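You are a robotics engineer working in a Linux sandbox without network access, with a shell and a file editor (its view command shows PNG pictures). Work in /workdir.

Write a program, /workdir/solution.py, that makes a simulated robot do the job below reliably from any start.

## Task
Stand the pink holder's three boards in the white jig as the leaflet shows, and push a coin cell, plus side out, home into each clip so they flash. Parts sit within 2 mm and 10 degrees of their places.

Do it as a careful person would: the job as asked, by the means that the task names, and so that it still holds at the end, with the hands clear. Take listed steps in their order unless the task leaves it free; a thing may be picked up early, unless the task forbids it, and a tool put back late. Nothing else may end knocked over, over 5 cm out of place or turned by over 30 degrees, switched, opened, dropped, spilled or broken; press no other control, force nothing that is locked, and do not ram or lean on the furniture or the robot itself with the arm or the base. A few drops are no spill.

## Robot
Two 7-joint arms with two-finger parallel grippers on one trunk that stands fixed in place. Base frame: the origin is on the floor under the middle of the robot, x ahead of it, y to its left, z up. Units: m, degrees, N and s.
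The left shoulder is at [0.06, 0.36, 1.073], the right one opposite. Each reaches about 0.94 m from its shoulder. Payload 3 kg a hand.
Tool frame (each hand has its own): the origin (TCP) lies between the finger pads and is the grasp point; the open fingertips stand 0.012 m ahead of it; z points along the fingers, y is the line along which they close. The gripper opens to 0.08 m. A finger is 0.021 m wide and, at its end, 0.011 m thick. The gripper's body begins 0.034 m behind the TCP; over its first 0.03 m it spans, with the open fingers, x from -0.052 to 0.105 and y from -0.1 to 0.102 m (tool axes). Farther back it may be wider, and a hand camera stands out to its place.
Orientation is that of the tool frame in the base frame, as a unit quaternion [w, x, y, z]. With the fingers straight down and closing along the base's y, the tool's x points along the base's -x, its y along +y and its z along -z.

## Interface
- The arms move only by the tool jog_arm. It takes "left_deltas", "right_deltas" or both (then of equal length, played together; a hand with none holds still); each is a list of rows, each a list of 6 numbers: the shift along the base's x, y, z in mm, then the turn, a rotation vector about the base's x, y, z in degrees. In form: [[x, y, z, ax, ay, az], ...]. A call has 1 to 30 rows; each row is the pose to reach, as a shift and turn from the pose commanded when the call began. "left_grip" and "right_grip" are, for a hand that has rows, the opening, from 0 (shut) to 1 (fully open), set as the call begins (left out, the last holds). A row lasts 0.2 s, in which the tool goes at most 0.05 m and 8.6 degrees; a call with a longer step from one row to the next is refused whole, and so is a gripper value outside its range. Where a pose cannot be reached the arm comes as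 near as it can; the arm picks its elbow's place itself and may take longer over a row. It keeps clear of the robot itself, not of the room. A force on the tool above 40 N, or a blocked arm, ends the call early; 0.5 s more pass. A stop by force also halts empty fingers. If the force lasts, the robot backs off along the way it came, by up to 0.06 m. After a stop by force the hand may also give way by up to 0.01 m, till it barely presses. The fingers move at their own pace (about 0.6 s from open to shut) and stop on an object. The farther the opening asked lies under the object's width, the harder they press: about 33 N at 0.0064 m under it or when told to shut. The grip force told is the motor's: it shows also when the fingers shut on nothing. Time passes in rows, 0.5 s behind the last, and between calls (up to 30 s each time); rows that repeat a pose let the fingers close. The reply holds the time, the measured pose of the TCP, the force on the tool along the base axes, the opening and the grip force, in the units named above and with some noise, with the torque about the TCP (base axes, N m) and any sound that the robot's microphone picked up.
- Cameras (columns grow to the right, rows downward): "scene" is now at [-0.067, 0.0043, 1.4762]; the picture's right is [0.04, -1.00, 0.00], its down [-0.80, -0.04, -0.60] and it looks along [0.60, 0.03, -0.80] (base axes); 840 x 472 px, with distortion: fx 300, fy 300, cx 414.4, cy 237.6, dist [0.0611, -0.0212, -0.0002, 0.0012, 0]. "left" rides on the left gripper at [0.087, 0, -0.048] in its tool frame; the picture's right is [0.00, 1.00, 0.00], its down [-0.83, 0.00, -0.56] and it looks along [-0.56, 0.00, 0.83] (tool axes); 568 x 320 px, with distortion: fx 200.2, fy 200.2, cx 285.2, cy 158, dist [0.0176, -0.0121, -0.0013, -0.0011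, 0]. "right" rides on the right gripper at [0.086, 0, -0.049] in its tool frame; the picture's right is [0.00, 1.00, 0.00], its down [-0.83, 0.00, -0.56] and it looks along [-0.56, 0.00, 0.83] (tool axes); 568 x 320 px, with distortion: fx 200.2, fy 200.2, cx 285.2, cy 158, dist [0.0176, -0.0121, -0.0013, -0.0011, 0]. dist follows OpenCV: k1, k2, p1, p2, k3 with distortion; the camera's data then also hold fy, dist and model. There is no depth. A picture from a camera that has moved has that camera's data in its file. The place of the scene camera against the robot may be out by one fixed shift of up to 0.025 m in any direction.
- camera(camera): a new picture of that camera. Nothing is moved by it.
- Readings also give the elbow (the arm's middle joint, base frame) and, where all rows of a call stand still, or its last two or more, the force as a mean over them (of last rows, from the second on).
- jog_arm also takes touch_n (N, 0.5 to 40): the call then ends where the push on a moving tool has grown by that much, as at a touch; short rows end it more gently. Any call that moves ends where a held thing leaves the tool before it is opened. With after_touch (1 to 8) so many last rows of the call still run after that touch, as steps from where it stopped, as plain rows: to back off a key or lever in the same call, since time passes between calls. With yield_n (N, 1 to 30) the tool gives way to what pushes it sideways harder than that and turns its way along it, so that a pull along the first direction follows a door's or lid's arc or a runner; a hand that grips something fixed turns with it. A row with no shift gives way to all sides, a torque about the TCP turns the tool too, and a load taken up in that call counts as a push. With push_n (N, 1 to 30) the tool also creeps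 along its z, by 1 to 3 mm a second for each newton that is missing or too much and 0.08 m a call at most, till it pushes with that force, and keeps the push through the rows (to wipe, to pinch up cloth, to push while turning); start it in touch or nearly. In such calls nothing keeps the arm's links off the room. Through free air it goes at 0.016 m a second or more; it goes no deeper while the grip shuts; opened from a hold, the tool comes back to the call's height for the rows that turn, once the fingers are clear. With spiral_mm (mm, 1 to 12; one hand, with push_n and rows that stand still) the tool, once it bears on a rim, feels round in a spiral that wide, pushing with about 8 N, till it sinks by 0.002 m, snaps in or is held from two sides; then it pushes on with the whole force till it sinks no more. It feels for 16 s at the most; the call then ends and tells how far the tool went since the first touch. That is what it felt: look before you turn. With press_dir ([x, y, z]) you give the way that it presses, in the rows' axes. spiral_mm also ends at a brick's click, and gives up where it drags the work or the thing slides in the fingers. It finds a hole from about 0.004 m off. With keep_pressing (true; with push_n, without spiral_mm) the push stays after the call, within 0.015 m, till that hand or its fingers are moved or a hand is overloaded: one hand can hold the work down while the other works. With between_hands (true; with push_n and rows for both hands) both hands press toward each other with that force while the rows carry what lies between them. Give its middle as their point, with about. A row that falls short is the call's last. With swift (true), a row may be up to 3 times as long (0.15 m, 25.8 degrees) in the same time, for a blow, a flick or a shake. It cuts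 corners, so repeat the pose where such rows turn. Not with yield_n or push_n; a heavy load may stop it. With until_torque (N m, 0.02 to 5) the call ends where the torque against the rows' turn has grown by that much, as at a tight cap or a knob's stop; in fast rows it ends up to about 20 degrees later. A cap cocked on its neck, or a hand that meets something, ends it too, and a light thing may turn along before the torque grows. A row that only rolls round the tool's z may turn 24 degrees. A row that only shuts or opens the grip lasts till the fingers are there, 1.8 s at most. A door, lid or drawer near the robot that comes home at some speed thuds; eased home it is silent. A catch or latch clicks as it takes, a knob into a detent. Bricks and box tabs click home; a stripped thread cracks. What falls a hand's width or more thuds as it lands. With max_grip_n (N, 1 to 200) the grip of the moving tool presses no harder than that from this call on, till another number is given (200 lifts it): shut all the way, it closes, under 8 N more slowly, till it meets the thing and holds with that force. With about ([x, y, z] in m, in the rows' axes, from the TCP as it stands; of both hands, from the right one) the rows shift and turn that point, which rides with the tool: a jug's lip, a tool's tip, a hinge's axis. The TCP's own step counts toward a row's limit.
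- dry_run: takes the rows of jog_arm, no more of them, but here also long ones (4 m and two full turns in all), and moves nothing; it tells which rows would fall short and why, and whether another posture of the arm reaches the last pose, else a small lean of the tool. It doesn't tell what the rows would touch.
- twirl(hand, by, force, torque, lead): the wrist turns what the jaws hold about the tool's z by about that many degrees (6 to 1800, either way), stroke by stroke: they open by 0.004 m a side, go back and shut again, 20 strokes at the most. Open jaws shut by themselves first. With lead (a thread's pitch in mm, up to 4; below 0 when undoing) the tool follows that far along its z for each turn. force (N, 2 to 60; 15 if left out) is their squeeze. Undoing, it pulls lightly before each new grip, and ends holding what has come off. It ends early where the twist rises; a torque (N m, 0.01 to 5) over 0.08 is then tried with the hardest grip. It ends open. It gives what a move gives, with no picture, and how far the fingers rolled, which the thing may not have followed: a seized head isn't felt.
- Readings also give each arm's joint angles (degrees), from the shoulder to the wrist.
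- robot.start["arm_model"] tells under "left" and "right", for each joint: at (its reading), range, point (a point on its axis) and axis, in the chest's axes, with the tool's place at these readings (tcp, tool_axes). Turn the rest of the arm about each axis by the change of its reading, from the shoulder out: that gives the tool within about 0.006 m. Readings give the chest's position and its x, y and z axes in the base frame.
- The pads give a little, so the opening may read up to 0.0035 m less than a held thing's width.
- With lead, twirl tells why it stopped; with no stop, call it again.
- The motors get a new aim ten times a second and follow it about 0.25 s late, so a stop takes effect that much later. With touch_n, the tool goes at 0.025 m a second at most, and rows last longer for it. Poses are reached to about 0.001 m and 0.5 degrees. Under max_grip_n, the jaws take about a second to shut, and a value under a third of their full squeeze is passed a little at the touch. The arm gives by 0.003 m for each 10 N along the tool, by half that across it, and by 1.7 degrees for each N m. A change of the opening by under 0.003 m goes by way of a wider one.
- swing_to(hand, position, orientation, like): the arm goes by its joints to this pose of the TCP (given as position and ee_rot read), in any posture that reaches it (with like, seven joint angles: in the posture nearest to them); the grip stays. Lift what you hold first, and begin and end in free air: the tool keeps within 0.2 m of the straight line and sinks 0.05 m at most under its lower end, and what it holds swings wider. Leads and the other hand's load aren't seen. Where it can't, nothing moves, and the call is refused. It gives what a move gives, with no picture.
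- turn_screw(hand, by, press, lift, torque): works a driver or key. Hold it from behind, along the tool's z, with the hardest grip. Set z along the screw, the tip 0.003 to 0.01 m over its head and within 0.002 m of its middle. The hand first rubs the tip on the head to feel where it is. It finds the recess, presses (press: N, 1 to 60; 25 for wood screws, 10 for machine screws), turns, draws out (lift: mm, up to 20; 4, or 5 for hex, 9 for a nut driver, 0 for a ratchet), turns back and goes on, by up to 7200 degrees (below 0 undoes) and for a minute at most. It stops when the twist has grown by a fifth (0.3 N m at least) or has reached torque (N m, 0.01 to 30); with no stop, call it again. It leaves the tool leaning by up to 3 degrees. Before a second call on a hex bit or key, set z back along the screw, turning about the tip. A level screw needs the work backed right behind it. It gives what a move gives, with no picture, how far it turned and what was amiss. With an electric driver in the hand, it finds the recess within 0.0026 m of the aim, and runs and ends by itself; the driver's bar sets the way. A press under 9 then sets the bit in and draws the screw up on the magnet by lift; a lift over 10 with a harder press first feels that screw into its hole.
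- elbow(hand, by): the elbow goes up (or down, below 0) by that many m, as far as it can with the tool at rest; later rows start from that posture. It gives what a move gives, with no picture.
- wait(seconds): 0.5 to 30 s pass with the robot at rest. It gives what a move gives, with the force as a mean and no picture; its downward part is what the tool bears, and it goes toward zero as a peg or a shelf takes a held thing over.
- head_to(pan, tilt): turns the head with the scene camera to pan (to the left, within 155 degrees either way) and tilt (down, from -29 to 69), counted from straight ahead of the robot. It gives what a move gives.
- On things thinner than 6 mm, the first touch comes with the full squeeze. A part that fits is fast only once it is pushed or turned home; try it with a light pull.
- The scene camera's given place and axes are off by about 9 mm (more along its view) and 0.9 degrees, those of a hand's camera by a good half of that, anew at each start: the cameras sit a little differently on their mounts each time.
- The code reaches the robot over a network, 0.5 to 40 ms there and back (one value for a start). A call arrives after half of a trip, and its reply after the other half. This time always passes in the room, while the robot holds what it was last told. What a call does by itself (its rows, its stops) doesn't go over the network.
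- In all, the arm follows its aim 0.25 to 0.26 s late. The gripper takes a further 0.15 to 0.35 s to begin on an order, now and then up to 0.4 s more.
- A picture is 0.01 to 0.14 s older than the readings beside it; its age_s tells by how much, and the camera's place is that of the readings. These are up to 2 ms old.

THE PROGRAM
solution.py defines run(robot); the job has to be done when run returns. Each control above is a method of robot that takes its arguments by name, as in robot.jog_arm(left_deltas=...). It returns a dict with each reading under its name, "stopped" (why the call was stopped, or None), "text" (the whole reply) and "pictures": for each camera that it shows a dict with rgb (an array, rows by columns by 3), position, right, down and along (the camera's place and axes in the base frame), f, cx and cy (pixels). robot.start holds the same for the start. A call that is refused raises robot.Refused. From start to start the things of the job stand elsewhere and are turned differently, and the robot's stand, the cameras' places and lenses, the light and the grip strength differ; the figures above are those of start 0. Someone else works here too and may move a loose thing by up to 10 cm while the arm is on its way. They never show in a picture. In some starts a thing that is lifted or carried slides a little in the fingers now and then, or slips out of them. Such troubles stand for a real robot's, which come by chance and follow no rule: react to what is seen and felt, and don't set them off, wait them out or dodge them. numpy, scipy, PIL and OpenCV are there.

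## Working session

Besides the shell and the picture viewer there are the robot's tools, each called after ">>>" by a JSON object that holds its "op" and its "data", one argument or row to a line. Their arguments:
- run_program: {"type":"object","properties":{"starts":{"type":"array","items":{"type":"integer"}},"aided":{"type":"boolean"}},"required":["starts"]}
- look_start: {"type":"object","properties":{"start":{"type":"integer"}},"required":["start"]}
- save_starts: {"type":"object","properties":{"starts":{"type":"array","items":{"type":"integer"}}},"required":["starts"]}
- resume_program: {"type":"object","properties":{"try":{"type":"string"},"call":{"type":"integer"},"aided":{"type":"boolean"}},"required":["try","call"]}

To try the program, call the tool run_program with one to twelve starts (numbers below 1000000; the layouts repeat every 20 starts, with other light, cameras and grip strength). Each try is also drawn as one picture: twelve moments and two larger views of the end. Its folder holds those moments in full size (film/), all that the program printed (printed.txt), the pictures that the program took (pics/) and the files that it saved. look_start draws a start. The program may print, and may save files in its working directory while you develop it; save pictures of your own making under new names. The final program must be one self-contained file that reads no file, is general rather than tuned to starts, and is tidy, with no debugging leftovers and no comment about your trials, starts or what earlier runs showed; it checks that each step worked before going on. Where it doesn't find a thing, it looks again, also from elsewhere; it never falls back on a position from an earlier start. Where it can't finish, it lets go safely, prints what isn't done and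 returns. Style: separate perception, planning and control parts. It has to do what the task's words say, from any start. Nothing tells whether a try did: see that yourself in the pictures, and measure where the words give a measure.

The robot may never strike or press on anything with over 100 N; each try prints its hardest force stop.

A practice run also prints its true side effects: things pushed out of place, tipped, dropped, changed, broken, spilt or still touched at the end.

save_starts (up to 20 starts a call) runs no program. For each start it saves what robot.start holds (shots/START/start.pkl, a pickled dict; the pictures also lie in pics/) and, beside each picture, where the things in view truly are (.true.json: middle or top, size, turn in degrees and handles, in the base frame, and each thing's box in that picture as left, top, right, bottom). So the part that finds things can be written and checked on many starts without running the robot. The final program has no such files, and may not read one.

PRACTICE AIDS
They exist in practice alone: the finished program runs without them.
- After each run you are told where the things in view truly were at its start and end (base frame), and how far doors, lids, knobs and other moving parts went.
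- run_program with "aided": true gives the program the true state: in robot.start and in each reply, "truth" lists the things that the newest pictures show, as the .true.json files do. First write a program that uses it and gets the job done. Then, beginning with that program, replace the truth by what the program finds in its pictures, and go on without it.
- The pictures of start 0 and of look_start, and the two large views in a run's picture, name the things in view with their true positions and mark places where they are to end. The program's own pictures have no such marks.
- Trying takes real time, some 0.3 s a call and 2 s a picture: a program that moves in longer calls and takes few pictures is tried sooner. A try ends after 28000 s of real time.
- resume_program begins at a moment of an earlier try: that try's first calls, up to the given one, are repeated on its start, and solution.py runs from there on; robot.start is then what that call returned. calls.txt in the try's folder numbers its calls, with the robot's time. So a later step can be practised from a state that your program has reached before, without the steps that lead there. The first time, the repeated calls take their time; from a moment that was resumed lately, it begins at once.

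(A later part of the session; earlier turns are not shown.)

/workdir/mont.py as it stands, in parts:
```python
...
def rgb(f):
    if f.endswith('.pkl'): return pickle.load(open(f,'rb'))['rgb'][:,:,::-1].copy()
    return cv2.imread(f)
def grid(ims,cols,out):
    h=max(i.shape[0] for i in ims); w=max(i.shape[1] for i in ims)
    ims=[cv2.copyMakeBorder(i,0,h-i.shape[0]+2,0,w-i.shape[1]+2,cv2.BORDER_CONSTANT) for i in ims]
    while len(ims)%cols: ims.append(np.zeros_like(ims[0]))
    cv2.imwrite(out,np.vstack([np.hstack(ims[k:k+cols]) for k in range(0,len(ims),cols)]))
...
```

>>> {"op": "resume_program", "data": {
  "try": "013_start0",
  "call": 36,
  "aided": true
}}

```text
start 0: the program ran to its end; ended at 149 s after 67 calls; force stops 0; side effects: none; picture: runs/039_start0/film.png
truly, at the start (base frame, m): flasher board middle [0.41, -0.02, 0.768], turned 0.0 degrees; fresh coin cell middle [0.41, 0.13, 0.768], turned -90.0 degrees; flasher board middle [0.41, -0.06, 0.768], turned -180.0 degrees; fresh coin cell middle [0.41, 0.085, 0.768], turned -90.0 degrees; flasher board middle [0.41, -0.1, 0.768], turned 0.0 degrees; fresh coin cell middle [0.41, 0.04, 0.768], turned -90.0 degrees; leaflet middle [0.671, 0.015, 0.883], turned -90.0 degrees; strip of 14 circuit boards middle [0.822, 0.264, 0.753], turned -93.0 degrees; strip of 13 circuit boards middle [0.816, 0.333, 0.777], turned 74.0 degrees; strip of 11 circuit boards middle [0.795, 0.368, 0.774], turned 87.0 degrees; strip of 13 circuit boards middle [0.837, 0.304, 0.765], turned -94.0 degrees; strip of 13 circuit boards middle [0.835, 0.293, 0.759], turned 88.0 degrees; strip of 14 circuit boards middle [0.829, 0.34, 0.766], turned -91.0 degrees; strip of 14 circuit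 boards middle [0.843, 0.3, 0.753], turned -92.0 degrees; strip of 14 circuit boards middle [0.84, 0.335, 0.759], turned 91.0 degrees; strip of 14 circuit boards middle [0.821, 0.369, 0.762], turned 94.0 degrees
truly, at the end (base frame, m): flasher board middle [0.503, 0.071, 0.776], turned -90.0 degrees; fresh coin cell middle [0.502, 0.067, 0.78], turned -90.0 degrees; flasher board middle [0.503, 0.015, 0.776], turned -90.0 degrees; fresh coin cell middle [0.501, 0.008, 0.784], turned -93.0 degrees; flasher board middle [0.503, -0.041, 0.776], turned -90.0 degrees; fresh coin cell middle [0.41, 0.04, 0.768], turned -90.0 degrees; leaflet middle [0.671, 0.015, 0.883], turned -90.0 degrees; strip of 11 circuit boards middle [0.795, 0.368, 0.774], turned 87.0 degrees; strip of 14 circuit boards middle [0.822, 0.264, 0.753], turned -93.0 degrees; strip of 13 circuit boards middle [0.816, 0.333, 0.777], turned 74.0 degrees; strip of 14 circuit boards middle [0.821, 0.369, 0.762], turned 94.0 degrees; strip of 14 circuit boards middle [0.829, 0.34, 0.766], turned -91.0 degrees; strip of 14 circuit boards middle [0.823, 0.399, 0.767], turned -82.0 degrees; strip of 13 circuit boards middle [0.835, 0.293, 0.759], turned 88.0 degrees; strip of 13 circuit boards middle [0.837, 0.304, 0.765], turned -94.0 degrees; strip of 14 circuit boards middle [0.84, 0.335, 0.759], turned 91.0 degrees
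[ 0.1  0.4 -0.2] [('b', [503, 71, 776], 95), ('c', [5.5, -0.1, 0.4], 96), ('c', [24.7, 0.1, 2.2], 96)]
 holding 10 [11.3  0.2  1.2] [ 0.1 -0.2 -0.1] [('b', [503, 15, 776], 95), ('c', [10.4, 0.6, 1.1], 97)]
 holding 9 [10.   0.2  1.2] [0.4 0.  0.4] [('b', [503, 16, 776], 95), ('c', [10.4, 0.6, 1.1], 97)]
 holding 8 [9.4 0.3 1.2] [ 3.4 -0.7 -0.1] [('b', [503, 16, 776], 95), ('c', [8.9, 0.7, 1.2], 97)]
 holding 7 [9.2 0.7 1. ] [ 4.2 -0.5 -0.4] [('b', [503, 16, 776], 95), ('c', [8.9, 0.7, 1.2], 97)]
 holding 6 [8.7 0.6 0.3] [ 8.5 -0.9  0.4] [('b', [503, 16, 776], 94), ('c', [8.9, 0.6, 0.2], 95)]
 holding 5 [8.8 0.7 0.2] [ 8.7 -0.6  0.6] [('b', [503, 16, 776], 93), ('c', [8.9, 0.6, 0.2], 95)]
 deep 6 [6.1 0.4 0.8] [ 0.1 -0.2  0.1] [('b', [503, 71, 776], 95), ('c', [5.5, -0.1, 0.4], 95)]
 deep 5 [5.4 0.4 0.6] [ 0.3  0.1 -0.1] [('b', [503, 72, 776], 95), ('c', [5.5, -0.1, 0.4], 96)]
 deep 4 [5.1 1.5 0.8] [ 0.9  0.4 -0.2] [('b', [503, 72, 776], 95), ('c', [5.5, -0.1, 0.4], 96)]
 deep 3 [4.6 2.8 0.2] [ 3.6 -0.1  0.3] [('b', [503, 72, 776], 93), ('c', [4.8, 0.6, 0.4], 94)]
 deep 2 [ 3.7  4.7 -0. ] [ 5.3 -0.3 -0.1] [('b', [503, 72, 776], 93), ('c', [4.7, 0.6, -0.6], 93)]
 deep 1 [ 3.1  5.2 -0.2] [ 8.  -0.7  0.3] [('b', [503, 72, 776], 94), ('c', [4.8, 0.6, 0.4], 94)]
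[('b', [503, 71, 776], 95), ('c', [5.5, -0.1, 0.4], 96)]
```

```bash
cd /workdir; ls; cat ctl.py; cat dbg.py
```

```text
ba.py
ba2.py
ba3.py
ba4.py
ba5.py
ctl.py
dbg.py
geo.py
mont.py
pics
rect.py
runs
shots
solution.py
start0
tmp
import numpy as np, pickle
from scipy.spatial.transform import Rotation as Rot

def quat_to_R(q):
    return Rot.from_quat([q[1], q[2], q[3], q[0]]).as_matrix()
DOWN = np.diag([-1.0, 1.0, -1.0])
def rz(a): return Rot.from_euler('z', a, degrees=True).as_matrix()
def ry(a): return Rot.from_euler('y', a, degrees=True).as_matrix()
def rx(a): return Rot.from_euler('x', a, degrees=True).as_matrix()

class Arm:
    def __init__(self, robot, side):
        self.robot, self.side = robot, side
        self.last = robot.start
        self.sync()
    def sync(self):
        self.p = self.pos().copy(); self.R = self.rot()
    def pos(self): return np.array(self.last[self.side + '_position'], float)
    def rot(self): return quat_to_R(self.last[self.side + '_ee_rot'])
    def force(self): return np.array(self.last[self.side + '_ft_force'], float)
    def gap(self): return self.last[self.side + '_finger_gap']
    def move(self, p=None, R=None, grip=None, step=0.04, hold=0, **kw):
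        p = self.p if p is None else np.array(p, float)
        R = self.R if R is None else R
        while True:
            d = p - self.p
            rv = Rot.from_matrix(R @ self.R.T).as_rotvec(degrees=True)
            n = max(1, int(np.ceil(max(np.linalg.norm(d) / step, np.linalg.norm(rv) / 8.0))))
            m = min(n, 30 - hold)
            rows = [list(np.r_[d * 1000, rv] * (i + 1) / n) for i in range(m)]
            rows += [rows[-1]] * hold
            a = {self.side + '_deltas': [[float(v) for v in r] for r in rows]}
            if grip is not None: a[self.side + '_grip'] = grip
            self.last = self.robot.jog_arm(**a, **kw)
            if self.last['stopped']:
                print('stopped', self.last['stopped']); self.sync(); return self.last
            self.p = self.p + d * m / n
            self.R = Rot.from_rotvec(rv * m / n, degrees=True).as_matrix() @ self.R
            if m == n: return self.last
    def pic(self, name=None):
        r = self.robot.camera(camera=self.side)
        pic = r['pictures'][self.side]
        pic['tcp'] = np.array(r.get(self.side + '_position', self.pos())); pic['quat'] = r.get(self.side + '_ee_rot', self.last[self.side + '_ee_rot'])
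        if name: pickle.dump(pic, open(name + '.pkl', 'wb'))
        return pic
    def cam_at(self, c, R, **kw):
        return self.move(np.array(c) - R @ np.array([0.087, 0, -0.048]), R, **kw)

np.set_printoptions(precision=1, suppress=True, linewidth=200)
def st(A, tag):
    l = A.last
    extra = [x for x in l['text'].split('\n') if not x.startswith(('left', 'right', 'chest', 'head', 'time'))]
    print(tag, 'pos', A.pos() * 1000, 'd', (A.pos() - A.p) * 1000, 'F', np.array(l.get('right_mean force', A.force())), 'gap', A.gap(), l['right_finger_force'], l['stopped'] or '', extra or '')
def tr(A, name=None):
    r = A.robot.camera(camera='right')
    pic = r['pictures']['right']; pic['tcp'] = A.pos(); pic['quat'] = A.last['right_ee_rot']
    if name: pickle.dump(pic, open(name + '.pkl', 'wb'))
    for t in r['truth']:
        if t['name'] in ('flasher board', 'fresh coin cell') and (t['centre'][0] > 0.42 or t['centre'][2] != 0.768): print('    ', t['name'], t['centre'], t['yaw'], t['tilt'], t['foot_top_z'])
def tr2(A, lo=-1, hi=1):
    r = A.robot.camera(camera='right')
    print('     ', [(t['name'][:3], [int(round(x*1000)) for x in t['centre']], t['yaw'], t['tilt'], int(round(1000*(t['foot_top_z'][1]-t['foot_top_z'][0])))) for t in r['truth'] if t['name'] in ('flasher board', 'fresh coin cell') and lo < t['centre'][1] < hi and t['centre'][0] > 0.45])
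def extra(A): return [x for x in A.last['text'].split('\n') if not x.startswith(('left', 'right', 'chest', 'head', 'time', 'stops'))] or ''
R90 = rz(90) @ DOWN
T5 = ry(-5); U = np.array([0, -1., 0]); V = T5 @ [0, 0, 1.]; N = T5 @ [-1., 0, 0]; R5 = T5 @ R90
_a = np.radians(47); D = U * np.cos(_a) + V * np.sin(_a); E = -U * np.sin(_a) + V * np.cos(_a); BB = np.array([D, E, N])
YS = (71.2, 15.0, -41.2)
def cellc(ys, s, e=0.0, off=0.0): return np.array([504.8, ys, 776.3]) + 0.4 * U + D * s + E * e + N * (2.05 + off)
def frc(A): return np.array(A.last.get('right_mean force', A.force()))
def cells(A):
    r = A.robot.camera(camera='right'); out = []
    for t in r['truth']:
        if t['name'] == 'fresh coin cell' and t['centre'][0] > 0.45:
            c = np.array(t['centre']) * 1000; ys = min(YS, key=lambda y: abs(y - 5 - c[1]))
            out.append((ys, np.round(BB @ (c - cellc(ys, 0)), 1).tolist()))
        if t['name'] == 'flasher board' and t['centre'][0] > 0.45: out.append(('b', [round(1000 * x) for x in t['centre']], t['tilt']))
    print('     ', out)
def watch(robot, ys):
    r = robot.camera(camera='left'); out = []
    for t in r['truth']:
        c = np.array(t['centre']) * 1000
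        if abs(c[1] - ys) < 22 and c[0] > 450:
            if t['name'] == 'fresh coin cell': out.append(('c', np.round(BB @ (c - cellc(ys, 0)), 1).tolist(), t['tilt']))
            if t['name'] == 'flasher board': out.append(('b', [round(x) for x in c], t['tilt']))
    return out
def at(ys, s, off, ee=0.3, up=17): return (cellc(ys, s, ee, off) + V * up) / 1000
def pick(A, y, z=0.785):
    A.move([0.41, y, 0.82], R90, grip=0.15)
    A.move([0.41, y, z], step=0.01, hold=1)
    A.move(grip=0.0, hold=4)
    A.move([0.41, y, 0.825], step=0.01)
def insert(A, ys):
    A.move(at(ys, 40, 3), R5)
    A.move(at(ys, 21, 3), step=0.005, hold=1)
    A.move(at(ys, 21, -0.2), hold=1)
    A.move(at(ys, 13, -0.2), step=0.001, hold=2)
    A.move(grip=0.1, hold=4)
    A.move(A.p + V * 0.025, step=0.005)
```

```bash
cd /workdir; cat geo.py; cat ba.py; cat ba2.py; cat mont.py; cat rect.py
```

```text
import numpy as np, cv2, pickle
def K(p): return np.array([[p['f'],0,p['cx']],[0,p.get('fy',p['f']),p['cy']],[0,0,1.]])
def Rc(p): return np.array([p['right'],p['down'],p['along']],float)
def ray(p,u,v):
    n=cv2.undistortPoints(np.array([[[u,v]]],float),K(p),np.array(p['dist'],float))[0,0]
    return Rc(p).T@np.r_[n,1]
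def hit(p,u,v,val,ax=2):
    d=ray(p,u,v); o=np.array(p['position']); return o+d*(val-o[ax])/d[ax]
def proj(p,P):
    P=np.atleast_2d(np.array(P,float)); q=(P-np.array(p['position']))@Rc(p).T
    return cv2.projectPoints(q,np.zeros(3),np.zeros(3),K(p),np.array(p['dist'],float))[0][:,0]
def load(f): return pickle.load(open(f,'rb'))
def tri(obs):
    A=np.zeros((3,3));b=np.zeros(3)
    for p,u,v in obs:
        d=ray(p,u,v);d/=np.linalg.norm(d);M=np.eye(3)-np.outer(d,d);A+=M;b+=M@np.array(p['position'])
    X=np.linalg.solve(A,b)
    return X,[np.round(proj(p,X)[0]-[u,v],1) for p,u,v in obs]
from geo import *
from mont import grid, zoom
from scipy.spatial.transform import Rotation as Rot
from scipy.optimize import least_squares
from scipy.ndimage import map_coordinates, gaussian_filter
import glob,sys
P0=dict(tx=0,ty=0,tz=0,rx=0,ry=0,rz=0,
 jx=510,jy=-20,jyaw=0,jx0=-25,jx1=25,jhy=82,jz=770,pitch=55,pin=14.5,pout=22.5,ph=4,pz=781,
 hx=410,hy=-60,hyaw=0,hx0=-25,hx1=25,hy0=-60,hy1=220,hz=756,bp=40,bl=21,bw=7,bz=765,c0=100,cp=45,cl=14,cw=5,cz=765)
def boxes(q):
    J=[((q['jx0'],-q['jhy'],750),(q['jx1'],q['jhy'],q['jz']),'plate')]
    for k in (-1,0,1):
        for s in (-1,1):
            a,b=sorted((k*q['pitch']+s*q['pin'],k*q['pitch']+s*q['pout']))
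            J.append(((-q['ph'],a,q['jz']),(q['ph'],b,q['pz']),'post%+d'%s))
    H=[((q['hx0'],q['hy0'],750),(q['hx1'],q['hy1'],q['hz']),'plate')]
    for k in (-1,0,1):
        H.append(((-q['bl'],k*q['bp']-q['bw'],q['hz']),(q['bl'],k*q['bp']+q['bw'],q['bz']),'pocket'))
    for k in range(3):
        y=q['c0']+k*q['cp']
        H.append(((-q['cw'],y-q['cl'],q['hz']),(q['cw'],y+q['cl'],q['cz']),'pocket'))
    out=[]
    for B,(x,y,a) in ((J,(q['jx'],q['jy'],q['jyaw'])),(H,(q['hx'],q['hy'],q['hyaw']))):
        R=Rot.from_euler('z',a,degrees=True).as_matrix()
        out+=[(np.array(lo,float),np.array(hi,float),R,np.array([x,y,0.]),n) for lo,hi,n in B]
    return out
def cam(p,q):
    R=Rc(p).T; return np.array(p['position'])*1000+R@[q['tx'],q['ty'],q['tz']], R@Rot.from_rotvec([q['rx'],q['ry'],q['rz']],degrees=True).as_matrix()
def pr(p,q,X):
    o,R=cam(p,q); c=(X-o)@R; x=c[:,0]/c[:,2]; y=c[:,1]/c[:,2]; k1,k2,p1,p2,k3=p['dist']; r=x*x+y*y; g=1+k1*r+k2*r*r
    g=g+q.get('k1',0)*r*.01+q.get('k2',0)*r*r*.01; uv=np.c_[(p['f']+q.get('df',0))*(x*g+2*p1*x*y+p2*(r+2*x*x))+p['cx']+q.get('dcx',0),(p['fy']+q.get('df',0)+q.get('dfy',0))*(y*g+p1*(r+2*y*y)+2*p2*x*y)+p['cy']+q.get('dcy',0)]
    uv[(c[:,2]<5)|(r>3)]=-1000
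    return uv
def samples(B):
    S=[]
    for i,(lo,hi,R,t,n) in enumerate(B):
        for ax in range(3):
            for a in (0,1):
                for b in (0,1):
                    m=max(3,min(20,int((hi[ax]-lo[ax])/2)))
                    for f in np.linspace(0.2,0.8,m) if m<8 else np.linspace(0.08,0.92,m):
                        w=np.zeros(3);w[ax]=f;w[(ax+1)%3]=a;w[(ax+2)%3]=b
                        if ax!=2 and w[2]==0 and not n.startswith('post'): continue
                        if n.startswith('post') and ax==0 and w[1]==(0 if n=='post+1' else 1): continue
                        S.append((i,*w,ax))
    return np.array(S)
def pts(B,S,d=0):
    i=S[:,0].astype(int);lo=np.array([b[0] for b in B])[i];hi=np.array([b[1] for b in B])[i]
    L=lo+(hi-lo)*S[:,1:4]+d*np.eye(3)[S[:,4].astype(int)]
    return np.einsum('nij,nj->ni',np.array([b[2] for b in B])[i],L)+np.array([b[3] for b in B])[i]
def visible(B,o,X):
    v=np.ones(len(X),bool)
    for lo,hi,R,t,n in B:
        oo=(o-t)@R; d=(X-t)@R-oo
        t0=(lo+.05-oo)/d;t1=(hi-.05-oo)/d
        a=np.minimum(t0,t1).max(1);b=np.maximum(t0,t1).min(1)
        v&=~((a<b)&(a<1)&(b>0))
    return v
def measure(p,q,B,S,rng):
    X=pts(B,S);uv=pr(p,q,X);t=pr(p,q,pts(B,S,.1))-uv
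    ok=visible(B,cam(p,q)[0],X)&(uv[:,0]>4)&(uv[:,0]<563)&(uv[:,1]>4)&(uv[:,1]<315)&(np.linalg.norm(t,axis=1)>.02)
    ok&=~((uv[:,1]>205)&(abs(uv[:,0]-284)>60))
    idx=np.where(ok)[0];uv=uv[ok];t=t[ok];t/=np.linalg.norm(t,axis=1)[:,None];n=np.c_[-t[:,1],t[:,0]]
    s=np.arange(-rng-.5,rng+.51,.25)
    g=uv[:,None]+n[:,None]*s[None,:,None]
    pf=np.stack([map_coordinates(p['sm'][:,:,c],[g[...,1],g[...,0]],order=3,mode='nearest') for c in range(3)],-1)
    G=np.linalg.norm(pf[:,4:]-pf[:,:-4],axis=-1);s=s[2:-2]
    j=G.argmax(1);k=np.clip(j,1,len(s)-2);r=np.arange(len(j))
    off=s[k]+.125*(G[r,k-1]-G[r,k+1])/(G[r,k-1]-2*G[r,k]+G[r,k+1]-1e-9)
    good=(j==k)&(G[r,j]>8)
    return idx[good],(uv+n*off[:,None])[good],n[good],np.clip(G[r,j][good]/30,0,1)
def fit(pics,q,free,rngs):
    for rng in rngs:
        B=boxes(q);S=samples(B);M=[measure(p,q,B,S,rng) for p in pics]
        def res(x):
            qq={**q,**dict(zip(free,x))};X=pts(boxes(qq),S)
            return np.concatenate([((pr(p,qq,X[i])-uv)*n).sum(1)*w for p,(i,uv,n,w) in zip(pics,M)])
        r=least_squares(res,[q[k] for k in free],loss='cauchy',f_scale=max(.3,rng/5),max_nfev=15)
        q={**q,**dict(zip(free,r.x))}
        print(rng,len(r.fun),np.median(abs(r.fun)).round(3),flush=True)
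    return q
def draw(p,q,s=2):
    B=boxes(q);S=samples(B);X=pts(B,S);uv=pr(p,q,X)[visible(B,cam(p,q)[0],X)]
    a=cv2.resize(p['rgb'][:,:,::-1],None,fx=s,fy=s,interpolation=cv2.INTER_CUBIC)
    for u,v in uv:
        if 0<u<568 and 0<v<320: cv2.circle(a,(int((u+.5)*s),int((v+.5)*s)),1,(0,255,0),-1)
    return a[::-1,::-1]
def getp(f):
    p=load(f);p['sm']=gaussian_filter(p['rgb'].astype(float),(.5,.5,0));return p
if __name__=='__main__':
    pics=[getp('runs/002_start0/%s.pkl'%n) for n in ['over','cells','boardsL','jig']]
    grid([draw(p,P0,1.4) for p in pics],2,'tmp/a.png')
from ba import *
import json,warnings; warnings.simplefilter('ignore')
pics=[getp('runs/002_start0/%s.pkl'%n) for n in ['over','cells','boardsL','jig','jig2','boards']]+[getp('runs/003_start0/%s.pkl'%n) for n in 'c0 c1 bt b1 b0back cside cback j0 j1 j2 j3 j4 j5 j6 b2 b0'.split()]
def blobs(p):
    a=p['rgb'].astype(float); m=((a[...,2]>1.35*a[...,0]+4)).astype('uint8')
    n,l,st,c=cv2.connectedComponentsWithStats(m)
    return np.array([c[i] for i in range(1,n) if st[i,4]>60 and st[i,0]>0 and st[i,1]>0 and st[i,0]+st[i,2]<568]).reshape(-1,2)
q=dict(P0,jy=15,tz=0,ty=8)
def posts(q): return np.array([b[2]@(b[0]+b[1])/2+b[3] for b in boxes(q)[1:7]])
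Bl=[blobs(p) for p in pics]
free='tx ty tz rx ry rz jx jy jyaw pz pitch pin'.split()
for it,th in enumerate((22,12,6,4)):
    M=[]
    for p,b in zip(pics,Bl):
        uv=pr(p,q,posts(q)); D=np.linalg.norm(uv[:,None]-b[None],axis=2) if len(b) else np.full((6,1),1e3)
        i=np.where(D.min(1)<th)[0]; M.append((i,b[D.argmin(1)[i]]))
    def res(x):
        qq={**q,**dict(zip(free,x))};X=posts(qq)
        return np.concatenate([(pr(p,qq,X[i])-b).ravel() for p,(i,b) in zip(pics,M)]+[np.array(x[3:6])*2])
    r=least_squares(res,[q[k] for k in free],loss='soft_l1'); q.update(zip(free,r.x)); print(len(r.fun),np.median(abs(r.fun)),{k:round(float(q[k]),2) for k in free})
json.dump(q,open('tmp/q0.json','w'))
grid([draw(p,q,1.4) for p in pics[:4]],2,'tmp/a.png')
import sys, cv2, numpy as np, pickle
def rgb(f):
    if f.endswith('.pkl'): return pickle.load(open(f,'rb'))['rgb'][:,:,::-1].copy()
    return cv2.imread(f)
def grid(ims,cols,out):
    h=max(i.shape[0] for i in ims); w=max(i.shape[1] for i in ims)
    ims=[cv2.copyMakeBorder(i,0,h-i.shape[0]+2,0,w-i.shape[1]+2,cv2.BORDER_CONSTANT) for i in ims]
    while len(ims)%cols: ims.append(np.zeros_like(ims[0]))
    cv2.imwrite(out,np.vstack([np.hstack(ims[k:k+cols]) for k in range(0,len(ims),cols)]))
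def zoom(im,box,s,flip=False):
    a=im[box[1]:box[3],box[0]:box[2]]
    if flip: a=a[::-1,::-1]
    return cv2.resize(a,None,fx=s,fy=s,interpolation=cv2.INTER_CUBIC)
from ba import *
import json
Q=json.load(open('tmp/q2.json'))
def rect(p,q,o,ex,ey,xr,yr,s=20,gam=0.6,step=5,label=''):
    xs=np.arange(xr[0],xr[1],1/s);ys=np.arange(yr[1],yr[0],-1/s)
    X=np.array(o)+xs[None,:,None]*np.array(ex)+ys[:,None,None]*np.array(ey)
    uv=pr(p,q,X.reshape(-1,3)).reshape(len(ys),len(xs),2).astype('float32')
    a=cv2.remap(np.ascontiguousarray(p['rgb'][:,:,::-1]),uv[...,0],uv[...,1],cv2.INTER_CUBIC)
    a=np.clip((a/255.)**gam*280,0,255).astype('uint8')
    for x in range(int(np.ceil(xr[0])),int(xr[1])+1):
        u=int((x-xr[0])*s); cv2.line(a,(u,0),(u,10 if x%step==0 else 4),(0,0,255),1)
        if x%step==0:
            cv2.putText(a,str(x),(u+2,20),0,.4,(0,0,255),1)
            for y in range(int(np.ceil(yr[0]/step))*step,int(yr[1])+1,step): cv2.drawMarker(a,(u,int((yr[1]-y)*s)),(0,255,0),cv2.MARKER_CROSS,5,1)
    for y in range(int(np.ceil(yr[0])),int(yr[1])+1):
        v=int((yr[1]-y)*s); cv2.line(a,(0,v),(10 if y%step==0 else 4,v),(0,0,255),1)
        if y%step==0: cv2.putText(a,str(y),(12,v+4),0,.4,(0,0,255),1)
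    cv2.putText(a,label,(30,a.shape[0]-8),0,.6,(0,255,255),2)
    return a
```

```bash
cd /workdir; cat runs/013_start0/solution.py | sed -n '48,200p'; echo ------; cat runs/038_start0/solution.py | sed -n '95,220p'; cat runs/038_start0/printed.txt | head -120; cat tmp/q2.json; cat tmp/qr0.json
```

```text
np.set_printoptions(precision=1, suppress=True, linewidth=200)
def st(A, tag):
    l = A.last
    extra = [x for x in l['text'].split('\n') if not x.startswith(('left', 'right', 'chest', 'head', 'time'))]
    print(tag, 'pos', A.pos() * 1000, 'd', (A.pos() - A.p) * 1000, 'F', np.array(l.get('right_mean force', A.force())), 'gap', A.gap(), l['right_finger_force'], l['stopped'] or '', extra or '')
def tr(A, name=None):
    r = A.robot.camera(camera='right')
    pic = r['pictures']['right']; pic['tcp'] = A.pos(); pic['quat'] = A.last['right_ee_rot']
    if name: pickle.dump(pic, open(name + '.pkl', 'wb'))
    for t in r['truth']:
        if t['name'] in ('flasher board', 'fresh coin cell') and (t['centre'][0] > 0.42 or t['centre'][2] != 0.768): print('    ', t['name'], t['centre'], t['yaw'], t['tilt'], t['foot_top_z'])

def run(robot):
    L = Arm(robot, 'left'); A = Arm(robot, 'right')
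    L.move([0.42, 0.55, 1.05])
    R90 = rz(90) @ DOWN
    A.move([0.45, -0.1, 0.95], R90)
    for y, yaw, ys in [(-0.02, 179.9, 0.0712), (-0.06, 0, 0.015), (-0.1, 179.9, -0.0412)]:
        A.move([0.41, y, 0.82], rz(yaw) @ DOWN, grip=0.2)
        A.move([0.41, y, 0.7805], step=0.01, hold=1)
        A.move(grip=0.0, hold=4)
        A.move([0.41, y, 0.82], step=0.01)
        A.move([0.504, ys, 0.82], R90)
        A.move([0.504, ys, 0.80], step=0.005)
        A.move([0.504, ys, 0.788], step=0.002, hold=2); st(A, 'in')
        A.move([0.504, ys, 0.781], step=0.002, hold=3); st(A, 'press')
        A.move([0.504, ys, 0.788], step=0.002, hold=1)
        A.move(grip=0.2, hold=3)
        A.move([0.504, ys, 0.82], step=0.01)
    tr(A)
    for y, ys, lean in [(0.13, 0.0712, 5), (0.085, 0.015, 0), (0.04, -0.0412, -3)]:
        T = ry(-lean); u = np.array([0, -1., 0]); v = T @ [0, 0, 1.]; n = T @ [-1., 0, 0]; R = T @ R90
        C = np.array([505.2 - 0.08 * lean, ys * 1000, 776.3]) + 0.4 * u
        a = np.radians(47); d = u * np.cos(a) + v * np.sin(a); e = -u * np.sin(a) + v * np.cos(a)
        def at(s, off, ee=0.0): return (C + d * s + e * ee + n * (2.05 + off) + v * 17) / 1000
        B = np.array([d, e, n])
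        def rep(tag): print(tag, 'sen', B @ ((A.pos() - at(0, 0, 0)) * 1000), 'F', B @ np.array(A.last.get('right_mean force', A.force())), [x for x in A.last['text'].split('\n') if not x.startswith(('left', 'right', 'chest', 'head', 'time'))] or '')
        A.move([0.41, y, 0.82], R90, grip=0.15)
        A.move([0.41, y, 0.785], step=0.01, hold=1)
        A.move(grip=0.0, hold=4)
        A.move([0.41, y, 0.825], step=0.01)
        A.move(at(40, 3), R)
        A.move(at(21, 3), step=0.005, hold=1)
        A.move(at(21, -0.2), hold=1)
        A.move(at(10, -0.2), step=0.001, hold=2); rep('at10')
        for s in (8, 6, 4):
            A.move(at(s, 0), step=0.001, hold=2); rep(' s%d' % s)
        A.move(at(9, 0))
        A.move(grip=0.12, hold=3)
        A.move(A.p + v * 0.015, step=0.005)
        def pu(s): return (C + d * s + n * (2.05 + 4) + v * 22 + u * 2) / 1000
        A.move(pu(16), grip=0.0, hold=4)
        for s in (6, 2, -2, -6):
            A.move(pu(s), step=0.002, hold=2); rep(' p%d' % s)
        A.move(pu(6)); A.move(A.p + v * 0.025); tr(A)
------
    def insert(ys):
        A.move(at(ys, 40, 3), R5)
        A.move(at(ys, 21, 3), step=0.005, hold=1)
        A.move(at(ys, 21, -0.2), hold=1)
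        A.move(at(ys, 13, -0.2), step=0.001, hold=2)
        A.move(grip=0.1, hold=4)
        A.move(A.p + V * 0.025, step=0.005)
    pick(0.13); insert(YS[0]); pick(0.085)
    ys = YS[0]
    A.move(at(ys, 45, 1, 0), R5); A.move(at(ys, 32, 1, -0.5), step=0.005, hold=1)
    for s in (30, 29, 28, 27, 26, 24, 22, 20, 19):
        A.move(at(ys, s, 1, -0.5), step=0.0005, hold=2, touch_n=0.7)
        print(' pusher', s, BB @ (A.pos() - at(ys, 20, 0, 0)) * 1000, BB @ frc(A), watch(robot, ys))
    A.move(at(ys, 45, 1, 0)); insert(YS[1])
    # the empty right board as pusher
    A.move([0.504, YS[2] / 1000, 0.82], R90, grip=0.2)
    A.move([0.504, YS[2] / 1000, 0.788], step=0.01, hold=1); A.move(grip=0.0, hold=4)
    A.move([0.504, YS[2] / 1000, 0.83], step=0.01); print(watch(robot, YS[2]))
    ys = YS[1]
    def bd(s): return (cellc(ys, s + 10) + U * 16.4 + V * (10.5 + 11.7 - 0.6) + N * 1.3) / 1000
    A.move(bd(25), R5); A.move(bd(12), step=0.005, hold=1)
    for s in (10, 9, 8, 7, 6, 4, 2, 0, -1):
        A.move(bd(s), step=0.0005, hold=2)
        print(' board', s, BB @ (A.pos() - bd(0)) * 1000, BB @ frc(A), watch(robot, ys))
    A.move(bd(25)); print(watch(robot, ys))
 pusher 30 [10.5  0.   1.6] [-0.   0.2  0.1] [('b', [503, 72, 776], 95), ('c', [9.8, -0.2, 1.2], 97), ('c', [30.4, -0.1, 1.8], 96)]
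 pusher 29 [8.9 0.2 1.6] [-0.2  0.  -0.1] [('b', [503, 72, 776], 95), ('c', [8.3, -0.2, 0.2], 97), ('c', [28.2, -0.8, 2.0], 96)]
 pusher 28 [ 8.3 -0.6  1.8] [-0.3  0.1 -0.1] [('b', [503, 71, 776], 95), ('c', [8.3, -0.2, 0.2], 96), ('c', [27.5, -1.4, 2.1], 96)]
 pusher 27 [7.9 0.1 1.9] [ 0.4 -0.5 -0.6] [('b', [503, 72, 776], 95), ('c', [6.9, -0.2, 0.3], 96), ('c', [26.8, -0.7, 2.1], 96)]
 pusher 26 [ 6.7 -0.6  0.9] [ 0.  -0.2  0.1] [('b', [503, 71, 776], 95), ('c', [6.1, -0.8, 0.4], 96), ('c', [25.3, -0.7, 1.2], 96)]
 pusher 24 [ 4.6 -0.   1.5] [ 0.1  0.1 -0. ] [('b', [503, 72, 776], 95), ('c', [4.1, -0.0, 0.5], 96), ('c', [23.9, -0.7, 1.3], 96)]
 pusher 22 [ 2.2 -0.5  1.8] [-0.4 -0.1 -0. ] [('b', [503, 71, 776], 95), ('c', [1.2, 0.1, 0.7], 95), ('c', [21.8, -1.3, 1.5], 96)]
 pusher 20 [ 0.1 -0.   2.1] [0.2 0.  0.2] [('b', [503, 72, 776], 95), ('c', [-0.2, 0.1, 0.8], 95), ('c', [19.7, -0.5, 1.5], 96)]
stopped stopped in row 3 (right hand): the force on the tool changed by as much as was asked; the commanded pose now lies on the row's line, as far along as the tool got
 pusher 19 [-0.3 -0.1  1.7] [ 0.5 -0.1  0.1] [('b', [503, 72, 776], 95), ('c', [-0.2, 0.1, 0.8], 95), ('c', [19.0, -1.2, 1.6], 96)]
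[('b', [504, -43, 819], 90)]
 board 10 [ 9.3 -0.4  0.5] [-0.1 -0.6  0.3] [('b', [503, 15, 776], 95), ('c', [9.6, -0.1, 0.2], 97)]
 board 9 [8.9 0.4 0.5] [-0.5  0.1  0.1] [('b', [503, 15, 776], 95), ('c', [9.6, -0.1, 0.2], 97)]
 board 8 [ 8.2 -0.3  0.7] [ 0.1  0.1 -0.1] [('b', [503, 15, 776], 95), ('c', [9.6, -0.1, 0.2], 96)]
 board 7 [ 6.8 -0.3  0.7] [ 0.  -0.1  0.1] [('b', [503, 15, 776], 95), ('c', [8.2, -0.1, 0.2], 96)]
 board 6 [ 6.  -0.1  0.2] [-0.4 -0.3 -0.2] [('b', [503, 15, 776], 95), ('c', [6.7, -0.0, 0.3], 96)]
 board 4 [3.8 0.3 0.5] [ 0.1 -0.   0.1] [('b', [503, 15, 776], 95), ('c', [5.3, 0.0, 0.4], 95)]
 board 2 [1.8 0.2 0.3] [ 1.1  0.4 -0. ] [('b', [503, 16, 776], 95), ('c', [3.9, 0.1, 0.5], 96)]
 board 0 [ 1.2  0.6 -0.9] [2.8 0.9 0.1] [('b', [504, 16, 776], 92), ('c', [2.4, 0.1, -0.4], 92)]
 board -1 [ 0.4  1.  -0.1] [4.5 1.4 0.1] [('b', [504, 16, 776], 93), ('c', [2.4, 0.1, -0.4], 93)]
[('b', [503, 15, 776], 95), ('c', [2.5, 0.2, 0.6], 95)]
{"tx": 2.1031871851079913, "ty": 7.7049493854415685, "tz": 7.317314685795902, "rx": -0.2684803213844971, "ry": -0.06713183633619292, "rz": 0.2842362046799968, "jx": 505.3476745835925, "jy": 15.007001820909762, "jyaw": -0.019922230895850594, "jx0": -23.815322030194903, "jx1": 23.27621098742566, "jhy": 82.30622985576854, "jz": 765.7504692176589, "pitch": 56.17349678854538, "pin": 14.397423200128301, "pout": 23.01233843196325, "ph": 4.8826629239415364, "pz": 776.2091196663268, "hx": 410.1546423345872, "hy": -60.063391814555565, "hyaw": 0.04103738955774235, "hx0": -25.841112066269964, "hx1": 25.559356114582382, "hy0": -64.372890396322, "hy1": 214.91637151574088, "hz": 757.5235312476175, "bp": 40.06252507759997, "bl": 21.653279098462363, "bw": 7.425328810543055, "bz": 766.8079027567377, "c0": 100.13783500054257, "cp": 45.00042211811896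, "cl": 14.165861385885599, "cw": 5.8996216736907305, "cz": 765.0870492643056, "df": -0.6354214796377216, "dcx": -0.2887003736140362, "dcy": -0.8247566255066044}{"tx": 2.779965968972816, "ty": -3.811741364141178, "tz": -2.014941965044872, "rx": -0.3433346471506286, "ry": 0.5649769806738572, "rz": 0.20248587546657432, "jx": 505.3476745835925, "jy": 15.007001820909762, "jyaw": -0.019922230895850594, "jx0": -23.815322030194903, "jx1": 23.27621098742566, "jhy": 82.30622985576854, "jz": 765.7504692176589, "pitch": 56.17349678854538, "pin": 14.397423200128301, "pout": 23.01233843196325, "ph": 4.8826629239415364, "pz": 776.2091196663268, "hx": 410.1546423345872, "hy": -60.063391814555565, "hyaw": 0.04103738955774235, "hx0": -25.841112066269964, "hx1": 25.559356114582382, "hy0": -64.372890396322, "hy1": 214.91637151574088, "hz": 757.5235312476175, "bp": 40.06252507759997, "bl": 21.653279098462363, "bw": 7.425328810543055, "bz": 766.8079027567377, "c0": 100.13783500054257, "cp": 45.00042211811896, "cl": 14.165861385885599, "cw": 5.8996216736907305, "cz": 765.0870492643056, "df": 0, "dcx": 0, "dcy": 0}
```

View /workdir/start0/pics/000_scene.png

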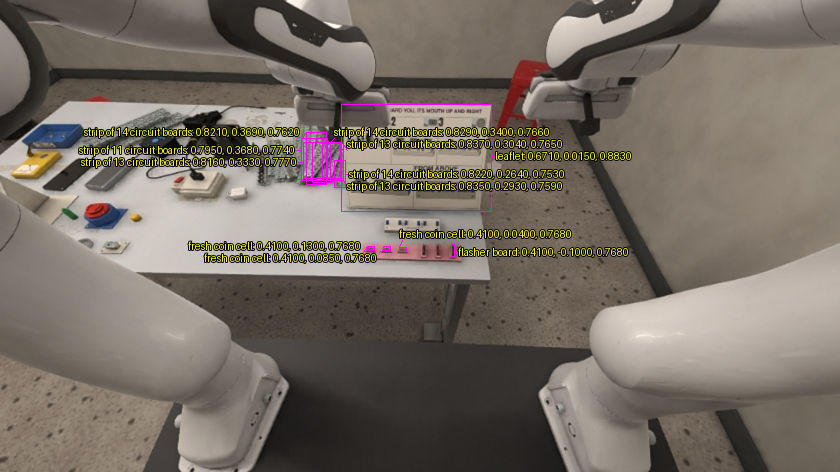

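```bash
cd /workdir; ls tmp | head -80; ls runs/002_start0 runs/003_start0 runs/004_start0; cat runs/039_start0/solution.py | sed -n '103,220p'; cat runs/039_start0/printed.txt | head -80
```

```text
a.png
b.png
m0.png
m12.png
m16.png
m4.png
m8.png
q0.json
q1.json
q2.json
qr0.json
runs/002_start0:
boards.pkl
boardsL.pkl
calls.txt
cells.pkl
film
film.png
jig.pkl
jig2.pkl
leaf0.pkl
leaf1.pkl
leaf2.pkl
leaf3.pkl
leaf4.pkl
over.pkl
pics
printed.txt
solution.py

runs/003_start0:
b0.pkl
b0back.pkl
b1.pkl
b2.pkl
bt.pkl
c0.pkl
c1.pkl
calls.txt
cback.pkl
cside.pkl
film
film.png
g0.pkl
g1.pkl
g2.pkl
j0.pkl
j1.pkl
j2.pkl
j3.pkl
j4.pkl
j5.pkl
j6.pkl
pics
printed.txt
solution.py

runs/004_start0:
after.pkl
calls.txt
film
film.png
front.pkl
held0.pkl
held1.pkl
in.pkl
pics
pre.pkl
printed.txt
solution.py
top.pkl
touch.pkl
    ys = YS[0]
    A.move(at(ys, 45, 1, 0, 10), R5); A.move(at(ys, 32, 1, -0.3, 10), step=0.005, hold=1)
    A.move(at(ys, 25.3, 1, -0.3, 10), step=0.0005, hold=2); print(BB @ frc(A), watch(robot, ys))
    A.move(at(ys, 45, 1, 0, 10))
    def pu(ys, s, noff): return (cellc(ys, s + 10) + N * noff + U * 10.3 + V * 11.8) / 1000
    ys = YS[1]
    A.move(pu(ys, 25, 5)); A.move(pu(ys, 12, 5), step=0.005, hold=1)
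    for s in (10, 9, 8, 7, 6, 5):
        A.move(pu(ys, s, 5), step=0.0005, hold=2); print(' holding', s, BB @ (A.pos() - pu(ys, 0, 5)) * 1000, BB @ frc(A), watch(robot, ys))
    A.move(pu(ys, 25, 5))
    insert(A, YS[2]) if False else None
    A.move([0.41, 0.04, 0.825], R90); A.move([0.41, 0.04, 0.779], step=0.005, hold=1); A.move(grip=0.15, hold=3); A.move([0.41, 0.04, 0.825])
    ys = YS[0]
    A.move(pu(ys, 25, 10.5), R5, grip=0.0)
    for noff in (2.0,):
        A.move(pu(ys, 25, noff)); A.move(pu(ys, 8, noff), step=0.005, hold=1)
        for s in (6, 5, 4, 3, 2, 1):
            A.move(pu(ys, s, noff) + V * max(0, 4.8 - s) * 0.00073 - U * max(0, 4.8 - s) * 0.001, step=0.0005, hold=2); print(' deep', s, BB @ (A.pos() - pu(ys, 0, noff)) * 1000, BB @ frc(A), watch(robot, ys))
    A.move(pu(ys, 25, 2)); print(watch(robot, ys))
[ 0.1  0.4 -0.2] [('b', [503, 71, 776], 95), ('c', [5.5, -0.1, 0.4], 96), ('c', [24.7, 0.1, 2.2], 96)]
 holding 10 [11.3  0.2  1.2] [ 0.1 -0.2 -0.1] [('b', [503, 15, 776], 95), ('c', [10.4, 0.6, 1.1], 97)]
 holding 9 [10.   0.2  1.2] [0.4 0.  0.4] [('b', [503, 16, 776], 95), ('c', [10.4, 0.6, 1.1], 97)]
 holding 8 [9.4 0.3 1.2] [ 3.4 -0.7 -0.1] [('b', [503, 16, 776], 95), ('c', [8.9, 0.7, 1.2], 97)]
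 holding 7 [9.2 0.7 1. ] [ 4.2 -0.5 -0.4] [('b', [503, 16, 776], 95), ('c', [8.9, 0.7, 1.2], 97)]
 holding 6 [8.7 0.6 0.3] [ 8.5 -0.9  0.4] [('b', [503, 16, 776], 94), ('c', [8.9, 0.6, 0.2], 95)]
 holding 5 [8.8 0.7 0.2] [ 8.7 -0.6  0.6] [('b', [503, 16, 776], 93), ('c', [8.9, 0.6, 0.2], 95)]
 deep 6 [6.1 0.4 0.8] [ 0.1 -0.2  0.1] [('b', [503, 71, 776], 95), ('c', [5.5, -0.1, 0.4], 95)]
 deep 5 [5.4 0.4 0.6] [ 0.3  0.1 -0.1] [('b', [503, 72, 776], 95), ('c', [5.5, -0.1, 0.4], 96)]
 deep 4 [5.1 1.5 0.8] [ 0.9  0.4 -0.2] [('b', [503, 72, 776], 95), ('c', [5.5, -0.1, 0.4], 96)]
 deep 3 [4.6 2.8 0.2] [ 3.6 -0.1  0.3] [('b', [503, 72, 776], 93), ('c', [4.8, 0.6, 0.4], 94)]
 deep 2 [ 3.7  4.7 -0. ] [ 5.3 -0.3 -0.1] [('b', [503, 72, 776], 93), ('c', [4.7, 0.6, -0.6], 93)]
 deep 1 [ 3.1  5.2 -0.2] [ 8.  -0.7  0.3] [('b', [503, 72, 776], 94), ('c', [4.8, 0.6, 0.4], 94)]
[('b', [503, 71, 776], 95), ('c', [5.5, -0.1, 0.4], 96)]
```

```bash
cd /workdir; python -c "
from mont import *
ims=[cv2.resize(rgb('runs/002_start0/leaf%d.pkl'%i)[::-1,::-1],None,fx=1.6,fy=1.6,interpolation=cv2.INTER_CUBIC) for i in range(5)]
grid(ims[:4],2,'tmp/a.png')
"
```

```text
(no output)
```

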